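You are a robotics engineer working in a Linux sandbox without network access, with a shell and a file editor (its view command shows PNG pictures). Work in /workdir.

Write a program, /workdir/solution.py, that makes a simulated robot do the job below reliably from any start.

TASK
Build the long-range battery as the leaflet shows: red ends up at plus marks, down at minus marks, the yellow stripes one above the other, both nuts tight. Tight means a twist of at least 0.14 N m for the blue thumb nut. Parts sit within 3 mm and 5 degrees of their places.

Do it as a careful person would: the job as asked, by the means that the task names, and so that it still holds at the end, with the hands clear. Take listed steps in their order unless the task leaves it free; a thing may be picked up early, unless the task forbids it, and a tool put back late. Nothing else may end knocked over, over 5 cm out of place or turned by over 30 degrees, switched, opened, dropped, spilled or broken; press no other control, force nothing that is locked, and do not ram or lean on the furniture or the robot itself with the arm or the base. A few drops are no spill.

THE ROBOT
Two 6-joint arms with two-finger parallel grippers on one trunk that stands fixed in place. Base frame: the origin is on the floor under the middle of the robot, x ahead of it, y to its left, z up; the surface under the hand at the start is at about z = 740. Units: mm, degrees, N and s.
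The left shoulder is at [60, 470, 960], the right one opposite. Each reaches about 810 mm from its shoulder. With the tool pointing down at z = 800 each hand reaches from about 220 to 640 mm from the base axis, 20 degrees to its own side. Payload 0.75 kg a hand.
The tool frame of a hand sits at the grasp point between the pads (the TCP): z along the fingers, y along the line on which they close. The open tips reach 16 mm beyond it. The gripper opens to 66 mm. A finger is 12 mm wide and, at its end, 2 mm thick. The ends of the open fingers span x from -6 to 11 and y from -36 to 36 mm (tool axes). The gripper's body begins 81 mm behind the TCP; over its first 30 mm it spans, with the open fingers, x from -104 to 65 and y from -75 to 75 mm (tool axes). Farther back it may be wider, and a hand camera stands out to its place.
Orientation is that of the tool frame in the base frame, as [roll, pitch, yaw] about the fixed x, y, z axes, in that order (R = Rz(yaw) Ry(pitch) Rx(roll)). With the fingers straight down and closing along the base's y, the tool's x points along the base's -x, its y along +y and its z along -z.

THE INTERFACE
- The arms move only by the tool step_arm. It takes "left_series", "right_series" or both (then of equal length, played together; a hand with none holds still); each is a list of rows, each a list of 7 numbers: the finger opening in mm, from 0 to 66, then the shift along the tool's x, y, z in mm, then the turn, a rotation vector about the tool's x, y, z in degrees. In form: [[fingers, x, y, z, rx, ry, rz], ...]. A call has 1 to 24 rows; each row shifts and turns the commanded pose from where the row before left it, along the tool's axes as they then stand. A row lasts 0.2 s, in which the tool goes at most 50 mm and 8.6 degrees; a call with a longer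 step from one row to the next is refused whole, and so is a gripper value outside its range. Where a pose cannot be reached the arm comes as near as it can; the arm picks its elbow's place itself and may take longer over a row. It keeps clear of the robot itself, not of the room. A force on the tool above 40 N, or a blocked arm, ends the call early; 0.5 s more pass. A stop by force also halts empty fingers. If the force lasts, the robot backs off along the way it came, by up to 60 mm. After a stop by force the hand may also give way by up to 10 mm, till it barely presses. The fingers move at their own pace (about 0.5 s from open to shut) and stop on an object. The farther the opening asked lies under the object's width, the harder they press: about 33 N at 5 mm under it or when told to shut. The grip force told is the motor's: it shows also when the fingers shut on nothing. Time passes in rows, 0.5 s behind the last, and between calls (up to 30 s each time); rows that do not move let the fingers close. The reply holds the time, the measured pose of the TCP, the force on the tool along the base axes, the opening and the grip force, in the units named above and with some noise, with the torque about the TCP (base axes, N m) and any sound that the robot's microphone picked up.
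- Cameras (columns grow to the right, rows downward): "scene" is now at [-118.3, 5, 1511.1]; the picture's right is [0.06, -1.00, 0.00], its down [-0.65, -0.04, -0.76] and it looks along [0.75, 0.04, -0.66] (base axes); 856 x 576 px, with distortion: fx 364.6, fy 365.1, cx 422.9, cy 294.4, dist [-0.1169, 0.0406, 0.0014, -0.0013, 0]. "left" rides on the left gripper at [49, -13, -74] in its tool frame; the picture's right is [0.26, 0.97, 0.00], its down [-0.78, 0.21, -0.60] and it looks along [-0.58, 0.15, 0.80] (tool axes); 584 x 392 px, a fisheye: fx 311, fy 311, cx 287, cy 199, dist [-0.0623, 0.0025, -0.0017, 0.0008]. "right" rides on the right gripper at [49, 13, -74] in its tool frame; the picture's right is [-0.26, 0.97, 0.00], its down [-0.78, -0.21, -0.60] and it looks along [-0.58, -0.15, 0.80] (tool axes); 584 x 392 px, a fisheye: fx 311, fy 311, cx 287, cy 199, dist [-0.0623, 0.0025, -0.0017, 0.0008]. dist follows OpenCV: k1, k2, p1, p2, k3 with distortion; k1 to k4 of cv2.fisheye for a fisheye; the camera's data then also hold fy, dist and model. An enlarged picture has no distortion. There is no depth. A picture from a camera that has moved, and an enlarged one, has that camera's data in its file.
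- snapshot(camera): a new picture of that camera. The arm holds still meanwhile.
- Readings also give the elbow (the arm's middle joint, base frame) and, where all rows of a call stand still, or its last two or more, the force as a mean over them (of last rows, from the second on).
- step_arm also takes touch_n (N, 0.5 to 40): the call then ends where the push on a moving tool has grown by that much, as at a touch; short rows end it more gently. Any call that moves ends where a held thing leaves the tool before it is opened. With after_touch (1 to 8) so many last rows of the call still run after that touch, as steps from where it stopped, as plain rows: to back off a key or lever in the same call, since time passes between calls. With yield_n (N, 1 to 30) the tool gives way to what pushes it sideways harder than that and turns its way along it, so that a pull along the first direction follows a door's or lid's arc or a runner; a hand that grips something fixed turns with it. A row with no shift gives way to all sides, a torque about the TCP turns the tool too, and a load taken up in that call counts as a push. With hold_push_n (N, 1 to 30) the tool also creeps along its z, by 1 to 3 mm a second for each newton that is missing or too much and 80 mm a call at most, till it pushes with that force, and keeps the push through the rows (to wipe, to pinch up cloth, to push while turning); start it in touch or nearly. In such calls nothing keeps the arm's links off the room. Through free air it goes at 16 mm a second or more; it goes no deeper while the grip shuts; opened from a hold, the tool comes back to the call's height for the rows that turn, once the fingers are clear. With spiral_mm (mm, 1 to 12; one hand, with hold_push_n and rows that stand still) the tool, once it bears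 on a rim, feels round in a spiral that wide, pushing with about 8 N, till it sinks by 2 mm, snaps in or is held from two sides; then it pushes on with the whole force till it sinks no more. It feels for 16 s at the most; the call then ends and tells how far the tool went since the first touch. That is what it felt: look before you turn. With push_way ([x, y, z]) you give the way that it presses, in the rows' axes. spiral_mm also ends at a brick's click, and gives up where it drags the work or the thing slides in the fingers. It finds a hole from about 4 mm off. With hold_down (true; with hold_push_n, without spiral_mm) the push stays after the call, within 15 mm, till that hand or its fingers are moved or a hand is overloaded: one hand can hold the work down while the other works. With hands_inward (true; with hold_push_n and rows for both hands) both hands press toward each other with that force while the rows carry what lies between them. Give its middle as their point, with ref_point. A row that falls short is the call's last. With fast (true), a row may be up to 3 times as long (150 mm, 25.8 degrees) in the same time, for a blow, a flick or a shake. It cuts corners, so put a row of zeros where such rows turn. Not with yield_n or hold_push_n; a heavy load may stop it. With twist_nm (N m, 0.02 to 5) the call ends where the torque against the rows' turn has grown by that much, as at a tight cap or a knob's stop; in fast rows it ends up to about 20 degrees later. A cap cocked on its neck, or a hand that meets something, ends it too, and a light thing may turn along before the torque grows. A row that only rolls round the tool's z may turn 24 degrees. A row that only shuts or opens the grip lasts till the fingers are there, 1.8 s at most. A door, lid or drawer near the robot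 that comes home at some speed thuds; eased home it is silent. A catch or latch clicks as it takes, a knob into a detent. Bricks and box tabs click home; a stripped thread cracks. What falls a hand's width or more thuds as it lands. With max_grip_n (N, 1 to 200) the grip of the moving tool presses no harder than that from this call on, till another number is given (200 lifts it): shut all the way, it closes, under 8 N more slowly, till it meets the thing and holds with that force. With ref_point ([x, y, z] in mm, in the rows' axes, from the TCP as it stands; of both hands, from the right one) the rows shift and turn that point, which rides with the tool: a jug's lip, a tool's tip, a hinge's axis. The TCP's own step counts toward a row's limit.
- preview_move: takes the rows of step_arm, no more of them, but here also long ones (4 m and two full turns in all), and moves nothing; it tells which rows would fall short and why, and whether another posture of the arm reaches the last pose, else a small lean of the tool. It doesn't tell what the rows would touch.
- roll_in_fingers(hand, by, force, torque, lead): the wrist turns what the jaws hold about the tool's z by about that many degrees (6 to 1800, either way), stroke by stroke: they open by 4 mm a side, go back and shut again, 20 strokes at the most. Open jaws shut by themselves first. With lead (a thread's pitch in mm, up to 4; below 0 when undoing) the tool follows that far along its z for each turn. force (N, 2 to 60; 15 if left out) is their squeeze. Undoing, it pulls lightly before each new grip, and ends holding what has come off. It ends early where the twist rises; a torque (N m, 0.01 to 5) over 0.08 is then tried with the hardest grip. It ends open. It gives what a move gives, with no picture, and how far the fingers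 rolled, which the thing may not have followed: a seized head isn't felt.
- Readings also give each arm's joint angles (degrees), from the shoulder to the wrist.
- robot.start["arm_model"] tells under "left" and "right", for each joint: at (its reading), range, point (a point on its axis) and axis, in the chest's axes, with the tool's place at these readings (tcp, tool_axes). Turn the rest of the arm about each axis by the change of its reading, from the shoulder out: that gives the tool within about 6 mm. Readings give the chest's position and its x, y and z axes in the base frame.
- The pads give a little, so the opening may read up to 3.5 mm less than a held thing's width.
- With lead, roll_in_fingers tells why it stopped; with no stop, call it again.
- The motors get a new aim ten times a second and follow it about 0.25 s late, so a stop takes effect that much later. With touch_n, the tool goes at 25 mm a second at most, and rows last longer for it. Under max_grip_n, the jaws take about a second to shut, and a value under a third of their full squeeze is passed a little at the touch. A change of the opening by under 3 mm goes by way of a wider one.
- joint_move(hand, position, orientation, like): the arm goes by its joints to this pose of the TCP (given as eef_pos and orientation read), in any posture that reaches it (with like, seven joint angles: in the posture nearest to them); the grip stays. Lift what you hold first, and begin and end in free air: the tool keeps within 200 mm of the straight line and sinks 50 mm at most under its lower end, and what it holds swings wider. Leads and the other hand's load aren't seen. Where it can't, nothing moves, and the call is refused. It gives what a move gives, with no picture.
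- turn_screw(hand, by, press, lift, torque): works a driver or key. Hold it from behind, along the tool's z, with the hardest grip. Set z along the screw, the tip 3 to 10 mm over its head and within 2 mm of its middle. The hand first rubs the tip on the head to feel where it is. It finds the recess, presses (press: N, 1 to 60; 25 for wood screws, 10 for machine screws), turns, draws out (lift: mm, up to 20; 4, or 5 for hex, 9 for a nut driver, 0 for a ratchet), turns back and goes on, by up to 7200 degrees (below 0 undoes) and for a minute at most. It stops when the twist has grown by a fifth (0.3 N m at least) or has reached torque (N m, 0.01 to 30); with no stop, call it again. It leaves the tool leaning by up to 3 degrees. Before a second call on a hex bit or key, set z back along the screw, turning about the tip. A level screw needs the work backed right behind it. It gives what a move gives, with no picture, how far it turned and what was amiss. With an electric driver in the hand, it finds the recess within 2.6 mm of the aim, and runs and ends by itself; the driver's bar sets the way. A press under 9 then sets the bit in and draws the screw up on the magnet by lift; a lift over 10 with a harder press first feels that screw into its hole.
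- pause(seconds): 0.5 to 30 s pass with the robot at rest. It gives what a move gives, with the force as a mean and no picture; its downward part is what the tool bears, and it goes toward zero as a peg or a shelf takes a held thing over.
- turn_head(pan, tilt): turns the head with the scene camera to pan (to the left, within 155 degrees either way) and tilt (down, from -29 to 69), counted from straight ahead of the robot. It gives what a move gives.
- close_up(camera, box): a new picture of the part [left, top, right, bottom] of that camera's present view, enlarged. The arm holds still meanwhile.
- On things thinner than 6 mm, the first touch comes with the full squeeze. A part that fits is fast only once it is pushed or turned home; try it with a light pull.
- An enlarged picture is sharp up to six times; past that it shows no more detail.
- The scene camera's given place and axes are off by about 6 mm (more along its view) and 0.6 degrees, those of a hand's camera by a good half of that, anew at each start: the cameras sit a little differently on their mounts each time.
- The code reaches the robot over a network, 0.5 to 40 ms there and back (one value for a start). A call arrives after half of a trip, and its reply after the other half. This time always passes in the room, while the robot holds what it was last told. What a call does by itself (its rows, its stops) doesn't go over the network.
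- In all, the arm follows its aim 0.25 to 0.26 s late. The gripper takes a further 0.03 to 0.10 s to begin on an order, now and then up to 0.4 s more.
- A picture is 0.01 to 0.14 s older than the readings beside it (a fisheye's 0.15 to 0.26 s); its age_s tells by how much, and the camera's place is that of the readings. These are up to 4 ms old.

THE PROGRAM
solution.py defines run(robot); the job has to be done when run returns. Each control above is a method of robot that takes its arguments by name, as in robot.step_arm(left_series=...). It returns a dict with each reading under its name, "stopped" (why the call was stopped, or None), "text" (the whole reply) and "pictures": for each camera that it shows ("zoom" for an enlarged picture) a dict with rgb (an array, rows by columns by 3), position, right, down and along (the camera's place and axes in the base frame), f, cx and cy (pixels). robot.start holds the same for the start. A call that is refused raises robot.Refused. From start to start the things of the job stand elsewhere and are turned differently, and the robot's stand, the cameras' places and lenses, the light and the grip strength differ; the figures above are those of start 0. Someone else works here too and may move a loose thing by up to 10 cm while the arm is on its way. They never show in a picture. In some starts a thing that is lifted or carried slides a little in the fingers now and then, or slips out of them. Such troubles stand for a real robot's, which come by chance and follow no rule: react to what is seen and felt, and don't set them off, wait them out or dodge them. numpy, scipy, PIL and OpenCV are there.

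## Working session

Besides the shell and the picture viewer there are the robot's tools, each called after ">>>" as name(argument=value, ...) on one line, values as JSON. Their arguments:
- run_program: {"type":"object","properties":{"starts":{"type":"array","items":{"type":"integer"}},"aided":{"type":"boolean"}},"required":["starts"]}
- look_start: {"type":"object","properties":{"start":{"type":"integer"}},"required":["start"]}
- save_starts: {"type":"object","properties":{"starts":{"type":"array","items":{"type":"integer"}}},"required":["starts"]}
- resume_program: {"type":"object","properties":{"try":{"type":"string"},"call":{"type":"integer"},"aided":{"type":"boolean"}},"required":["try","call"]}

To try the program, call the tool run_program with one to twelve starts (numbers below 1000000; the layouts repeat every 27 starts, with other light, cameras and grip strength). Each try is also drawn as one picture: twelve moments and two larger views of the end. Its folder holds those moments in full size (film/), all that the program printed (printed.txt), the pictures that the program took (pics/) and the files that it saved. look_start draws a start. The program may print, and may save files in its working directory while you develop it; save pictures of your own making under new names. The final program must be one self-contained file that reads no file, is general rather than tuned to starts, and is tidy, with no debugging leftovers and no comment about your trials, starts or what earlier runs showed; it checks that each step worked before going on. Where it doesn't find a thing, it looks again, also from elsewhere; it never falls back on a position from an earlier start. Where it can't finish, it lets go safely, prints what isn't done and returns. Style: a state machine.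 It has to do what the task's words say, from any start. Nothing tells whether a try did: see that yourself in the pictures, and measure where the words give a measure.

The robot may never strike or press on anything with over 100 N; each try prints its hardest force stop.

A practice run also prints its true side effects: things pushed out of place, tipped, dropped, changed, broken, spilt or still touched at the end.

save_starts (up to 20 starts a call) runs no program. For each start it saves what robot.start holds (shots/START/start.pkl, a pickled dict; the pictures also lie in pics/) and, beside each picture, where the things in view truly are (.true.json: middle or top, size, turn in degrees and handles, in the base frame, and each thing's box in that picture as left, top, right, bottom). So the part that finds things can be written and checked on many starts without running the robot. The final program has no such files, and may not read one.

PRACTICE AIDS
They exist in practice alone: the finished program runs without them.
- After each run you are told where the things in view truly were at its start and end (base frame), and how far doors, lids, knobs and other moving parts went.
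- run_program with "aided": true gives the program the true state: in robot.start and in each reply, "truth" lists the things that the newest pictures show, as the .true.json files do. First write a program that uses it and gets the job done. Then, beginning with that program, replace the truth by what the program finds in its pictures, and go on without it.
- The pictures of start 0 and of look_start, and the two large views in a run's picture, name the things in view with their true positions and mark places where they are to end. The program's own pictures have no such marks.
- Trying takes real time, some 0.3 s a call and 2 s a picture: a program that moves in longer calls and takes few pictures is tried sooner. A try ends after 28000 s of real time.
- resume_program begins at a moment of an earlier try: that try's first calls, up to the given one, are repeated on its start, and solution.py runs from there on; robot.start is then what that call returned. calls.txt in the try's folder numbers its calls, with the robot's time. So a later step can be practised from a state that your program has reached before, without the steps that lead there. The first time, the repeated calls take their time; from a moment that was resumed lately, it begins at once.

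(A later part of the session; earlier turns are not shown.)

```bash
cd /workdir; ls; wc -l src/*.py; cat src/g_job.py
```

```text
__pycache__
ana.py
ana2.py
build.py
cam.py
dev.py
devtail.py
fit0.py
kin.py
lay.py
layouts.pkl
lib.py
mont.py
nuts.sh
old
p1.py
pics
runs
shots
solution.py
solution_047.py
src
src_030
src_036
src_040
src_044
src_046
src_steady
start0
t1.py
t10.py
t11.py
t12.py
t13.py
t14.py
t15.py
t16.py
t17.py
t18.py
t19.py
t2.py
t20.py
t21.py
t22.py
t23.py
t24.py
t25.py
t26.py
t3.py
t30.py
t31.py
t32.py
t33.py
t34.py
t4.py
t5.py
t6.py
t7.py
t8.py
t9.py
x.py
x1.py
x10.py
x2.py
x3.py
x4.py
x5.py
x6.py
x7.py
x8.py
x9.py
xt.py
   93 src/a_geom.py
  246 src/b_vision.py
  157 src/c_shapes.py
  212 src/d_scene.py
  290 src/e_arm.py
  238 src/f_plan.py
  641 src/g_job.py
 1877 total


# ---------------------------------------------------------------- the job

HALVES = [box((200, 780), (10, 630), (TABLE,)), box((200, 780), (-480, 130), (TABLE,))]
SPIN_GRIP, FIRM_GRIP = (0.6, 0, 16.5), (2.7, 0, 16.5)     # on the wrist's axis; nearer the middle of the pads
NUT_GRIP_HEIGHT = 85.5
STROKE_END, FIRM_STROKE = 160.0, 98.0       # in a longer stroke a firm grip would squeeze the nut out
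FIRM_ANGLES = (-145, -15)   # from the holder's middle to the tool's x: the pads stand across the battery's pull
RUN_DOWN_TURN = 2050.0      # to just over the lid; one nut alone, run further, would tip it
SEATED_TWIST, SNUG_TWIST, ASKED_TWIST, TIGHT_TWIST = 0.04, 0.12, 0.14, 0.17
PROOF = 0.11                # the sum of readings beyond TIGHT_TWIST that noise does not reach
DRAGGED = 14.0              # only a tight nut drags the battery round so far in one stroke
SLIPPING_TURN = 730.0       # far more than a seated nut can follow
STRAINED = 32.0             # the cost beyond which no hand steadies the battery
LOOKOUTS = [level(x, y, TABLE + 240) for x in (330, 530) for y in (-200, 60, 320)]
PATIENCE, MOST_STATES = 12, 500


def building_order(plus):
    """The leaflet's steps: each sort of part with its places in the holder."""
    return [(RED_UP, [level(*socket, SOCKET_FLOOR) for socket in SOCKETS if socket in plus]),
            (RED_DOWN, [level(*socket, SOCKET_FLOOR) for socket in SOCKETS if socket not in plus]),
            (LID, [level(0, 0, CELL_TOP)]), (NUT, [level(*stud, LID_TOP) for stud in STUDS])]


class Job:
    """The state machine: each state is a method that returns the next one."""

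    def __init__(self, robot):
        self.link = Link(robot)
        self.arms = [Arm(self.link, side) for side in ("left", "right")]
        self.arm = self.arms[0]             # the one at work
        self.helper = None                  # the one that steadies the battery
        self.order = building_order([socket for socket in SOCKETS if mark(socket).tone == RED])
        self.lens = self.ground = None
        self.holder = self.approved = None  # its pose; the pose at which it was judged well placed
        self.frame = None                   # its pose as the working hand sees it
        self.stood = None                   # its pose when the hand came to the present nut
        self.loose, self.built = [], []     # things on the table; things in the holder's frame
        self.move = self.held = None        # the present carry; the load's pose in the tool frame
        self.over_place = False             # a part that leaves the fingers now may be in its place
        self.missed = []                    # where a part was looked for in vain
        self.screwing = []                  # the states still to come for the nuts, each with its nut
        self.turned = {}                    # for each nut: degrees run down
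        self.trim = np.zeros(6)             # what the joint commands need to centre the fingers on a nut
        self.stroke = -STROKE_END           # the last joint's angle where a stroke begins
        self.slipped = 0.0                  # degrees turned against the present nut since it met its seat
        self.setbacks = 0                   # troubles since the last success

    def run(self):
        state = self.prepare
        for count in itertools.count():
            if self.setbacks >= PATIENCE or count >= MOST_STATES:
                state = self.give_up
            try:
                state = state()
            except (Trouble, ValueError) as trouble:
                print(f"{state.__name__}: {trouble}")
                self.setbacks += 1
                state = None if state == self.give_up else self.recover
            if state is None:
                return

    # ------------------------------------------------------------ what is known

    def steps(self):
        """The steps that remain, with the places that are still empty."""
        steps = [(kind, [place for place in places if not any(thing.pose is place for thing in self.built)])
                 for kind, places in self.order]
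        return [(kind, places) for kind, places in steps if places]

    def things(self):
        """All that stands on the table."""
        if self.holder is None or self.held is not None and self.move.kind is HOLDER:
            return self.loose
        return self.loose + [Thing(HOLDER, self.holder)] + [thing.within(self.holder) for thing in self.built]

    def surplus(self, kind):
        """How many more parts of a sort lie about than are still needed."""
        return sum(thing.kind is kind for thing in self.loose) - len(dict(self.steps()).get(kind, ()))

    def top(self):
        return LID_TOP if any(thing.kind is LID for thing in self.built) else HOLDER_TOP

    def assembly(self):
        """The shape of the holder with what is built into it."""
        shape = list(HOLDER.shape)
        for index, thing in enumerate(self.built):
            rise, slack = 0.0, 0.4
            if thing.kind is NUT:
                rise, slack = max(RUN_DOWN_TURN - self.turned.get(thing, 0), 0) * THREAD_PITCH / 360, 0.8
            shape += moved(thing.shape(slack, f"part {index}"), level(0, 0, rise - 0.3))
        return shape

    def planner(self, *arms):
        return Planner(arms or self.arms, self.ground, 3.0 * self.setbacks)

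    def nearest_arm(self, place):
        return min(self.arms, key=lambda arm: gap(pose(arm.shoulder), place))

    # ------------------------------------------------------------ going and looking

    def go_over(self, arm, tool, least):
        """Takes the hand, high enough for all on the way, to at least so far above that pose."""
        start, width, margin = arm.tool, 90.0, 32.0
        body = np.vstack([part.points for part in fingers(arm.opening) + HAND_BODY])
        if self.held is not None and arm is self.arm:
            load = apply(self.held, self.move.kind.cloud)
            body, width = np.vstack([body, load]), max(width, norm(load[:, :2], axis=1).max() + 40)
            margin += 28 if self.move.kind is HOLDER else 6     # a load makes the arm sag
        route = [start, tool]
        if max(start[0, 3], tool[0, 3]) > 560 and gap(start, tool) > 150:
            near, far = sorted(route, key=lambda end: end[0, 3])
            rotation = arm.true(0.65 * arm.solve(far) + 0.35 * arm.solve(near))[:3, :3]
            route.insert(1, pose((0.65 * far[0, 3] + 0.35 * near[0, 3], far[1, 3], tool[2, 3]), rotation))
        track = np.vstack([np.linspace(a[:2, 3], b[:2, 3], 20) for a, b in zip(route, route[1:])])
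        cloud = np.vstack([(0, 0, TABLE)] + [thing.cloud() for thing in self.things()])
        beside = norm(cloud[:, None, :2] - track, axis=2).min(1) < width
        hang = max(-(body @ end[2, :3]).min() for end in route)
        z = max(cloud[beside, 2].max(initial=TABLE) + margin + hang, tool[2, 3] + least)
        route = [raised(end, max(z - end[2, 3], 0)) for end in route]
        if route[0][2, 3] > start[2, 3] + 5:
            arm.move(route[0])
        arm.move(*route[1:])
        arm.jump(arm.within_reach(route[-1]))

    def park(self, arm):
        side = np.sign(arm.shoulder[1])
        parking = pose((300, 500 * side, 990), downward(7 * side))
        if gap(arm.tool, parking) > 40:
            if self.holder is None:
                arm.jump(parking)
            else:
                self.go_over(arm, raised(parking, -70), 70)

    def park_both(self):
        self.park(self.arm)
        if self.helper is not None:
            helper, self.helper = self.helper, None
            helper.move(helper.tool @ DRAWN_BACK, step=10)
        for arm in self.arms:
            self.park(arm)

    def scene_view(self, points):
        pixels = self.lens.pixels(apply(inv(self.lens.frame), points))
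        half = (np.ptp(pixels, axis=0) / self.lens.size).max() * self.lens.size / 2
        centre = np.clip((pixels.min(0) + pixels.max(0)) / 2, half, self.lens.size - half)
        return self.link.close_up("scene", np.r_[centre - half, centre + half])

    def closer_looks(self):
        """Surveys by the hands' cameras, of one part of the table after another."""
        for place in sorted(LOOKOUTS, key=lambda place: gap(place, self.move.source) if self.move else 0):
            arm = self.nearest_arm(place)
            tool = pose(place[:3, 3], downward(arm.heading(place)))
            arm.jump(tool)
            view = arm.picture(apply(tool, box((-170, 30), (-200, 200), (240,))), 220)
            self.park(arm)
            yield Survey([view])

    def sight(self, kind, guess, search):
        """Where the hand's camera sees a part that is about to be taken."""
        margin = box((-search, search), (-search, search), (0,))
        view = self.arm.picture((apply(guess, kind.cloud[::7])[:, None] + margin).reshape(-1, 3))
        spread = (1, 1, 0.1, 8, 8, 2) if kind.round else (2, 2, 3, 8, 8, 3)
        if 45 < tilt_of(guess) < 135:
            spread = (6, 1, 0.1, 2, 8, 8)
        screens = [part for thing in self.things() if gap(thing.pose, guess) < 120 for part in thing.shape()]
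        match = self.arm.locate(view, kind.shape, [guess], spread, search, screens)
        if match.quality() < (0.65 if kind.round and not self.setbacks else 0.45):
            raise Trouble(f"the {kind.name} is not where it was")
        return match.found

    def sight_load(self):
        """Looks at how the part sits in the fingers."""
        arm, kind = self.arm, self.move.kind
        view = arm.picture(apply(arm.tool @ self.held, kind.cloud))
        pivot = pose((3, 0, 9))
        guesses = [raised(arm.tool @ pivot @ pose(rotation=turn((0, angle, 0))) @ inv(pivot) @ self.held, -drop)
                   for drop in (0, 6, 12) for angle in (0, -7, 7)]
        match = arm.locate(view, kind.shape, guesses, (3, 3, 0.1 if kind.round else 2, 2.5, 2.5, 2.5), 6)
        if match.quality() > 0.35:
            self.held = inv(arm.tool) @ match.found

    def sight_holder(self, search, least=0.4, guesses=()):
        """Corrects `frame`, from afar with a search or from near by."""
        arm, (a, b) = self.arm, (63 + search, 40 + search)
        view = arm.picture(apply(self.frame, box((-a, a), (-b, b), (self.top(),))))
        if search > 10:
            guesses = [*guesses, *(self.frame @ level(0, 0, 0, yaw) for yaw in (-6, 6))]
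        screens = [] if self.held is None else moved(self.move.kind.shape, arm.tool @ self.held)
        spread = (1, 1, 2, 6, 6, 3) if search > 10 else (0.4, 0.4, 1, 3, 3, 1.5)
        match = arm.locate(view, self.assembly(), [self.frame, *guesses], spread, search, screens)
        if match.quality() < least:
            raise Trouble("the holder is not where it was")
        if match.quality() > 0.35:
            self.frame = match.found
        return match

    def stand_off(self):
        """Takes the hand to where its camera shows the whole top of the battery."""
        self.frame = self.holder
        middle = apply(self.holder, (0, 0, LID_TOP))
        self.go_over(self.arm, self.planner().viewpoint(self.arm, self.things(), middle, 100, 0, -30), 0)

    def find_on_top(self, kind):
        """Tells whether the lid or a nut has fallen onto the battery, and notes it as a loose part."""
        if kind is LID:
            guesses = [level(0, 0, LID_TOP, yaw) for yaw in range(-40, 41, 10)]
        elif kind is NUT:
            postures = [np.eye(4)] + [level(0, 0, 0, yaw) @ NUT.lying() for yaw in range(0, 180, 30)]
            guesses = [level(x, 0, LID_TOP) @ posture for x in (-60, 0, 60) for posture in postures]
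        else:
            return False
        self.stand_off()
        view = self.arm.picture(apply(self.holder, box((-90, 90), (-70, 70), (LID_TOP,))))
        screens = moved(self.assembly(), raised(self.holder, -3))
        match = self.arm.locate(view, kind.shape, self.holder @ guesses, (5, 5, 5, 6, 6, 6), 40, screens)
        if match.quality() < 0.6:
            return False
        self.loose, self.missed = self.loose + [Thing(kind, match.found)], []
        return True

    # ------------------------------------------------------------ states: getting ready

    def prepare(self):
        for arm in self.arms:
            self.park(arm)
            arm.find_camera()
        self.link.call("turn_head", pan=6, tilt=52)
        self.lens = Lens(self.link.call("snapshot", camera="scene")["pictures"]["scene"])
        return self.survey

    def survey(self):
        self.park_both()
        survey = Survey([self.scene_view(half) for half in HALVES])
        for look in itertools.chain([survey], self.closer_looks()):
            holder = look.holder(self.assembly(), self.holder)
            if holder is not None:
                break
        else:
            raise Trouble("the holder is not to be seen")
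        self.holder, self.loose = holder, survey.loose_things(holder, self.assembly())
        for kind in (RED_UP, RED_DOWN):
            if self.surplus(kind) < 0:
                self.loose += survey.strays(kind, holder, self.assembly(), self.loose)
        self.ground = Ground(survey, [thing for thing in self.things() if thing.kind is not NUT], self.ground)
        self.loose = [thing for thing in self.loose if self.ground.bears(thing)]
        if self.surplus(RED_DOWN) < 0 < self.surplus(RED_UP):       # a cell has landed on its other end
            cell = next(thing for thing in self.loose if thing.kind is RED_UP)
            cell.kind, cell.pose = RED_DOWN, cell.pose @ FLIP
        return self.choose

    def search(self):
        """Looks from above for a part that the scene camera does not show as it truly lies."""
        kind = self.steps()[0][0]
        if self.find_on_top(kind):
            return self.choose
        self.park(self.arm)
        for look in self.closer_looks():
            found = look.loose_things(self.holder, self.assembly())
            found += look.strays(kind, self.holder, self.assembly(), found) if kind.round else []
            parts = [thing for thing in found if thing.kind is kind and self.ground.bears(thing)]
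            if parts:
                part = max(parts, key=lambda part: look.fit(kind.shape, part.pose).quality())
                self.loose = [thing for thing in self.loose if thing.kind is not kind] + [part]
< truncated lines 348-398 >
...(0, 0, 0, angle) for angle in (0, -4, 4)]
                match = arm.locate(view, self.assembly(), guesses, (4, 4, 4, 10, 10, 10), 55)
            if match.quality() < 0.5:
                raise Trouble("the holder is not where it was")
            sightings.append((arm.joints, arm.mount @ match.pose))
            arm.calibrate(sightings, self.holder)
            marks = view.pixels(apply(match.pose, [mark_place(socket) for socket in SOCKETS]))
            redness = redness + view.colours(marks[None])[0] @ TONES[RED]
        if not self.built:
            self.order = building_order([SOCKETS[index] for index in np.argsort(redness)[3:]])
        arm.calibrated_at = self.holder
        self.park(arm)
        return self.choose

    # ------------------------------------------------------------ states: carrying

    def fetch(self):
        arm, move, kind = self.arm, self.move, self.move.kind
        arm.opening = kind.openings[0]
        self.go_over(arm, move.source @ move.grasp, 100)
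        self.missed.append(move.source)
        self.loose = [thing for thing in self.loose if thing.kind is not kind or gap(thing.pose, move.source) > 5]
        if kind is HOLDER:
            self.frame = move.source
            source = self.sight_holder(30).found
        else:
            source = self.sight(kind, move.source, 30)
        arm.move(raised(source @ move.grasp, 35), step=15)
        source = self.sight_holder(10).found if kind is HOLDER else self.sight(kind, source, 12)
        arm.move(source @ move.grasp, step=6)
        if norm((arm.tool - source @ move.grasp)[:3, 3]) > 5:
            raise Trouble(f"the fingers did not get round the {kind.name}")
        if not kind.widths[0] < arm.grip(0) < kind.widths[1]:
            raise Trouble(f"the fingers did not close on the {kind.name}")
        self.held = inv(arm.tool) @ source
        self.missed.pop()
        arm.lift(28, step=7, free=False)
        return self.carry

    def carry(self):
        move = self.move
        tool = move.target @ inv(self.held)
        if move.kind is LID and move.place is not None:
            tool = pose(-50 * tool[:3, 0] * (1, 1, 0)) @ tool
        self.go_over(self.arm, tool, 30)
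        self.sight_load()
        return self.set_down if move.place is None else self.insert

    def set_down(self):
        arm, tool = self.arm, self.move.target @ inv(self.held)
        arm.move(raised(tool, 15), step=15)
        arm.move(raised(tool, -3), step=4, free=False)
        if (arm.tool @ self.held)[2, 3] > self.move.target[2, 3] + 12:
            raise Trouble(f"something lies under the {self.move.kind.name}")
        self.let_go()
        if self.move.kind is HOLDER:
            self.holder = self.move.target
        else:
            self.loose.append(Thing(self.move.kind, self.move.target))
        return self.survey

    def let_go(self):
        self.arm.lift(0.5, free=False)
        self.held = None
        self.arm.grip(self.move.kind.openings[1])
        self.arm.lift(40, step=10)

    def insert(self):
        arm, kind, place = self.arm, self.move.kind, self.move.place
        local = inv(self.holder) @ self.move.target

        def tool(z):
            return self.frame @ raised(local, z - local[2, 3]) @ inv(self.held)

        def height():
            return (inv(self.frame) @ arm.tool @ self.held)[2, 3]

        self.frame = self.holder
        self.sight_holder(25)
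        self.over_place = True
        if kind.rim < CELL_TOP:
            arm.move(tool(CELL_TOP + 10), step=15)
            self.sight_holder(8)
        arm.move(tool(kind.rim + 18), step=8)
        for _ in range(4):
            arm.follow([arm.solve(tool(kind.rim)) - (0, lead, 0, 0, 0, 0) for lead in (1.0, 0.7)])
            for _ in range(3):
                self.sight_holder(0, 0.0 if kind is LID else 0.4)
                if arm.aim(self.held[:3, 3], apply(self.frame, (*place[:2, 3], kind.rim))) < 1:
                    break
            if arm.dip(self.held[:3, 3], apply(self.frame, (*place[:2, 3], kind.rim - 6))[2]) < 4:
                break
            arm.lift(10, free=False)
            self.sight_load()
        else:
            raise Trouble(f"the {kind.name} does not go in")
        if kind is not NUT:
            arm.move(tool(kind.seat - 4), step=4, free=False)
        if abs(height() - kind.seat) > 3:
            raise Trouble(f"the {kind.name} rests {height() - kind.seat:.0f} mm off its seat")
        if kind is NUT:
            return self.start_nut
        self.let_go()
        return self.review

    def review(self):
        """Makes sure that a part which has left the fingers is in its place."""
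        part, self.over_place = Thing(self.move.kind, self.move.place), False
        self.built.append(part)
        if self.sight_holder(6, 0.0).quality(f"part {len(self.built) - 1}") < 0.45:
            self.built.pop()
            self.setbacks += 1
            print(f"the {part.kind.name} is not in its place")
            return self.choose if self.find_on_top(part.kind) else self.survey
        self.note_built(part)
        return self.survey

    def note_built(self, part):
        print(f"{part.kind.name} built in")
        self.setbacks = 0
        if part.kind is NUT:
            self.screwing = [(self.run_down, part)]
            for other in self.turned:
                self.screwing += [(self.tighten, nut) for nut in (part, other)]
            self.turned[part] = 0.0

    # ------------------------------------------------------------ states: the nuts

    def start_nut(self):
        nut = Thing(NUT, self.move.place)
        self.held, self.over_place, self.trim = None, False, np.zeros(6)
        self.built.append(nut)
        self.note_built(nut)
        self.turned[nut] = STROKE_END - self.arm.joints[5]
        self.arm.spin(STROKE_END, 14)
        return self.run_down

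    def turned_along(self, since):
        """How far the battery has turned the way of tightening."""
        return yaw_of(inv(self.frame) @ since)

    def lay_stroke(self):
        """Sets where the next stroke begins.  A firm grip lies off the wrist's axis, so that its stroke
        shifts the battery: at the first of FIRM_ANGLES along with the nut's turn, at the second back."""
        state, nut = self.screwing[0]
        self.stroke = -STROKE_END
        if state == self.tighten:
            place = self.frame @ nut.pose
            x, y = (self.frame - place)[:2, 3]
            starts = np.arange(-STROKE_END, STROKE_END - FIRM_STROKE, 2)
            angles = self.arm.heading(place) + 180 - starts - FIRM_STROKE / 2 - np.degrees(np.arctan2(y, x))
            dislike = (90, 0) if self.turned_along(self.stood) > 10 else (0, 30)
            self.stroke = starts[(np.abs(wrap(angles[:, None] - FIRM_ANGLES)) + dislike).min(1).argmin()]

    def over_nut(self):
        """The point of the pads that takes the nut, and the tool's pose at the start of a stroke."""
        state, nut = self.screwing[0]
        pad = FIRM_GRIP if state == self.tighten else SPIN_GRIP
        point = apply(self.frame, (*nut.pose[:2, 3], NUT_GRIP_HEIGHT))
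        rotation = swing(UP, self.frame[:3, 2]) @ downward(self.arm.heading(pose(point)) - self.stroke)
        return pad, pose(point - rotation @ pad, rotation)

    def nut_miss(self):
        """From the point of the pads that takes the nut to the nut."""
        pad, tool = self.over_nut()
        return apply(tool, pad) - apply(self.arm.tool, pad)

    def steady(self):
        """Where there is room, puts one hand in the way of the battery, lest it turn along with the nut."""
        self.park_both()
        state, nut = self.screwing[0]
        move = self.planner().steadying(self.loose, self.holder, nut.pose)
        if state != self.tighten or move.cost > STRAINED or self.setbacks > 1:
            self.arm = self.nearest_arm(self.holder @ nut.pose)
            return self.reach_nut
        helper, turner = sorted(self.arms, key=lambda arm: arm is not move.arm)
        self.arm = turner if turner.calibrated_at is None else helper
        if self.arm.calibrated_at is None:
            return self.calibrate
        self.frame, helper.opening = self.holder, CHOCK_OPENING
        self.go_over(helper, self.frame @ move.grasp @ DRAWN_BACK, 60)
        self.sight_holder(25)
        helper.move(self.frame @ move.grasp @ DRAWN_BACK, step=15)
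        self.sight_holder(8, 0.0)
        helper.move(self.frame @ move.grasp, step=6)
        self.helper, self.arm = helper, turner
        return self.reach_nut

    def reach_nut(self):
        arm = self.arm
        if arm.calibrated_at is None:
            return self.calibrate
        self.frame = self.stood = self.holder
        self.trim, arm.opening = np.zeros(6), 34
        self.lay_stroke()
        if arm.solve(self.over_nut()[1])[2] < JOINT_LOW[2]:
            raise Trouble("the nut is out of reach")
        self.go_over(arm, self.over_nut()[1], 35)
        self.sight_holder(25)
        arm.move(self.over_nut()[1], step=7)
        return self.screwing[0][0]

    def follow_holder(self):
        """Sees where the holder is, which may have turned along with the nut."""
        axis = self.screwing[0][1].pose
        guesses = [self.frame @ axis @ level(0, 0, 0, -yaw) @ inv(axis) for yaw in (7, 14, 21, 28)]
        if self.sight_holder(4, 0.0, guesses).quality() < 0.6:
            self.sight_holder(25, 0.4, guesses)
        self.holder = level(*self.frame[:2, 3], TABLE, yaw_of(self.frame))

    def release_nut(self):
        if self.arm.opening < 34:
            self.arm.grip(34)

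    def regrip(self):
        """Centres the fingers on the nut by the camera and takes it for a new stroke."""
        arm = self.arm
        self.release_nut()
        self.lay_stroke()
        for attempt in range(7):
            joints = np.r_[arm.solve(self.over_nut()[1])[:5], arm.command[5]]
            arm.play([arm.balance(joints) * (1, 1, 1, 1, 1, 0) + self.trim + (0, 0, 0, 0, 0, joints[5])])
            if attempt:
                arm.spin(self.stroke + 40)      # the shaking lets the other joints settle
            arm.spin(self.stroke)
            self.follow_holder()
            miss = self.nut_miss()
            if norm(miss[:2]) < 1.8 + 0.15 * attempt and -2.5 < miss[2] < 3.5:
                break
            self.trim[:3] += 0.6 * np.linalg.solve(arm.jacobian(arm.joints, SPIN_GRIP)[:, :3], miss)
        else:
            raise Trouble("the fingers do not settle round the nut")
        if not NUT.widths[0] < arm.grip(0) < NUT.widths[1]:
            raise Trouble("the fingers did not close on the nut")

    def leave_nut(self):
        self.screwing, self.setbacks, self.slipped = self.screwing[1:], 0, 0.0
        self.release_nut()
        self.arm.lift(35, step=10)
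        return self.survey

    def run_down(self):
        nut = self.screwing[0][1]
        while (rest := RUN_DOWN_TURN - self.turned[nut]) > 40:
            self.regrip()
            free = self.arm.spin(min(rest - STROKE_END, STROKE_END), 14, twist_nm=SNUG_TWIST)
            self.turned[nut] += self.arm.joints[5] + STROKE_END
            if not free and self.turned[nut] > RUN_DOWN_TURN - 500:
                break
        print(f"nut run down by {self.turned[nut]:.0f} degrees")
        return self.leave_nut()

    def tighten(self):
        """Turns a nut in steps till its twist reads high, till it drags the battery round, or till
        the fingers have long slipped on it.  A weak grip bites better in long, brisk steps."""
        arm, nut = self.arm, self.screwing[0][1]
        self.release_nut()
        arm.spin(min(arm.command[5], STROKE_END - 96))
        friction = np.mean([arm.twist(12) for _ in range(8)])
        twists, surplus, tight = [], 0.0, False
        while not tight:
            if len(twists) > 100:
                raise Trouble("the nut does not get tight")
            self.regrip()
            start, step = self.frame, np.interp(arm.read("finger_force"), (26, 32), (46, 16))
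            while not tight and arm.command[5] + step < self.stroke + FIRM_STROKE:
                twists.append(arm.twist(step) - friction)
                if arm.read("grip_width") < NUT.widths[0]:
                    raise Trouble("the nut has left the fingers")
                surplus = max(surplus + twists[-1] - TIGHT_TWIST, 0)
                if (lately := np.mean(twists[-3:])) > SEATED_TWIST:
                    self.slipped += step * ramp(lately, SEATED_TWIST, ASKED_TWIST)
                    self.follow_holder()
                dragged = self.turned_along(start) > DRAGGED and twists[-1] > SNUG_TWIST
                dragged = dragged or self.turned_along(self.stood) > 3 * DRAGGED
                tight = surplus > PROOF or dragged or self.slipped > SLIPPING_TURN
                if norm(self.nut_miss()[:2]) > 3:
                    break
        print(f"nut tightened with up to {max(twists):.2f} N m")
        return self.leave_nut()

    # ------------------------------------------------------------ states: the end

    def inspect(self):
        self.stand_off()
        match = self.sight_holder(25)
        self.park(self.arm)
        amiss = [thing.kind.name for index, thing in enumerate(self.built)
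                 if thing.kind in (LID, NUT) and match.quality(f"part {index}") < 0.5]
        print(f"not seen in its seat: {', '.join(amiss)}" if amiss else "the battery is built")
        return None

    def recover(self):
        """Frees the hand, or keeps what it still holds, and takes it up."""
        arm, move, width = self.arm, self.move, self.arm.read("grip_width")
        if self.held is not None and not move.kind.widths[0] < width < move.kind.widths[1]:
            self.held = None
        if self.held is None and arm.opening < 5:
            arm.grip(np.clip(width + 12, 26, 66))
        arm.lift(np.clip(920 - arm.tool[2, 3], 1, 60), step=10, free=False)
        if self.held is None and self.over_place:
            return self.review
        self.over_place = False
        if self.held is not None and move.kind is HOLDER:
            move.source, move.target = move.target, move.source
            return self.carry
        return self.survey if self.lens else self.prepare

    def give_up(self):
        """Tells what is left to do, stands a load on the table and takes the hands away."""
        left = [f"building a {kind.name} in" for kind, places in self.steps() for _ in places]
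        print("not done:", ", ".join(left + ["tightening the nuts"] * bool(left or self.screwing)) or "the last look")
        self.recover()
        if self.held is not None:
            if self.move.kind is not HOLDER:
                load = Thing(self.move.kind, self.arm.tool @ self.held)
                self.move = self.planner(self.arm).onward(self.things(), load, self.held, [], self.holder)
            self.carry()
            self.set_down()
        self.park_both()
        return None


def run(robot):
    Job(robot).run()
```

```bash
cd /workdir; sed -n 225,305p src/g_job.py
```

```text
    def prepare(self):
        for arm in self.arms:
            self.park(arm)
            arm.find_camera()
        self.link.call("turn_head", pan=6, tilt=52)
        self.lens = Lens(self.link.call("snapshot", camera="scene")["pictures"]["scene"])
        return self.survey

    def survey(self):
        self.park_both()
        survey = Survey([self.scene_view(half) for half in HALVES])
        for look in itertools.chain([survey], self.closer_looks()):
            holder = look.holder(self.assembly(), self.holder)
            if holder is not None:
                break
        else:
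            raise Trouble("the holder is not to be seen")
        self.holder, self.loose = holder, survey.loose_things(holder, self.assembly())
        for kind in (RED_UP, RED_DOWN):
            if self.surplus(kind) < 0:
                self.loose += survey.strays(kind, holder, self.assembly(), self.loose)
        self.ground = Ground(survey, [thing for thing in self.things() if thing.kind is not NUT], self.ground)
        self.loose = [thing for thing in self.loose if self.ground.bears(thing)]
        if self.surplus(RED_DOWN) < 0 < self.surplus(RED_UP):       # a cell has landed on its other end
            cell = next(thing for thing in self.loose if thing.kind is RED_UP)
            cell.kind, cell.pose = RED_DOWN, cell.pose @ FLIP
        return self.choose

    def search(self):
        """Looks from above for a part that the scene camera does not show as it truly lies."""
        kind = self.steps()[0][0]
        if self.find_on_top(kind):
            return self.choose
        self.park(self.arm)
        for look in self.closer_looks():
            found = look.loose_things(self.holder, self.assembly())
            found += look.strays(kind, self.holder, self.assembly(), found) if kind.round else []
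            parts = [thing for thing in found if thing.kind is kind and self.ground.bears(thing)]
            if parts:
                part = max(parts, key=lambda part: look.fit(kind.shape, part.pose).quality())
                self.loose = [thing for thing in self.loose if thing.kind is not kind] + [part]
                self.missed = [place for place in self.missed if gap(place, part.pose) > 15]
                return self.choose
        raise Trouble(f"no {kind.name} is to be seen")

    def choose(self):
        steps = self.steps()
        if self.held is not None:
            load = Thing(self.move.kind, self.arm.tool @ self.held)
            self.move = self.planner(self.arm).onward(self.things(), load, self.held, steps[0][1], self.holder)
            return self.carry
        if self.screwing:
            return self.steady
        if not steps:
            return self.inspect
        move, (kind, places) = None, steps[0]
        if kind is not NUT and (self.approved is None or gap(self.approved, self.holder) > 25):
            move = self.planner().work_spot(self.loose, self.holder, self.built, steps)
        if move is None:
            self.approved = self.holder
            parts = [thing for thing in self.loose
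                     if thing.kind is kind and all(gap(place, thing.pose) > 15 for place in self.missed)]
            if not parts:
                return self.search
            move = self.planner().next_move(self.things(), parts, places, self.holder)
            if move.cost >= BARRED and tilt_of(move.source) > 45:
                move = cheapest([move] + self.planner().clearing(self.things(), self.loose, move.source))
            if move.cost >= BARRED:
                self.missed.append(move.source)
                self.approved = None
                raise Trouble(f"there is no way to build the {kind.name} in")
        self.move, self.arm = move, move.arm
        if self.arm.calibrated_at is None or gap(self.arm.calibrated_at, self.holder) > 110:
            return self.calibrate
        return self.fetch

    def calibrate(self):
        """Learns the arm's errors from three looks at the holder."""
        arm, sightings, redness = self.arm, [], 0
        middle = apply(self.holder, (0, 0, self.top()))
```

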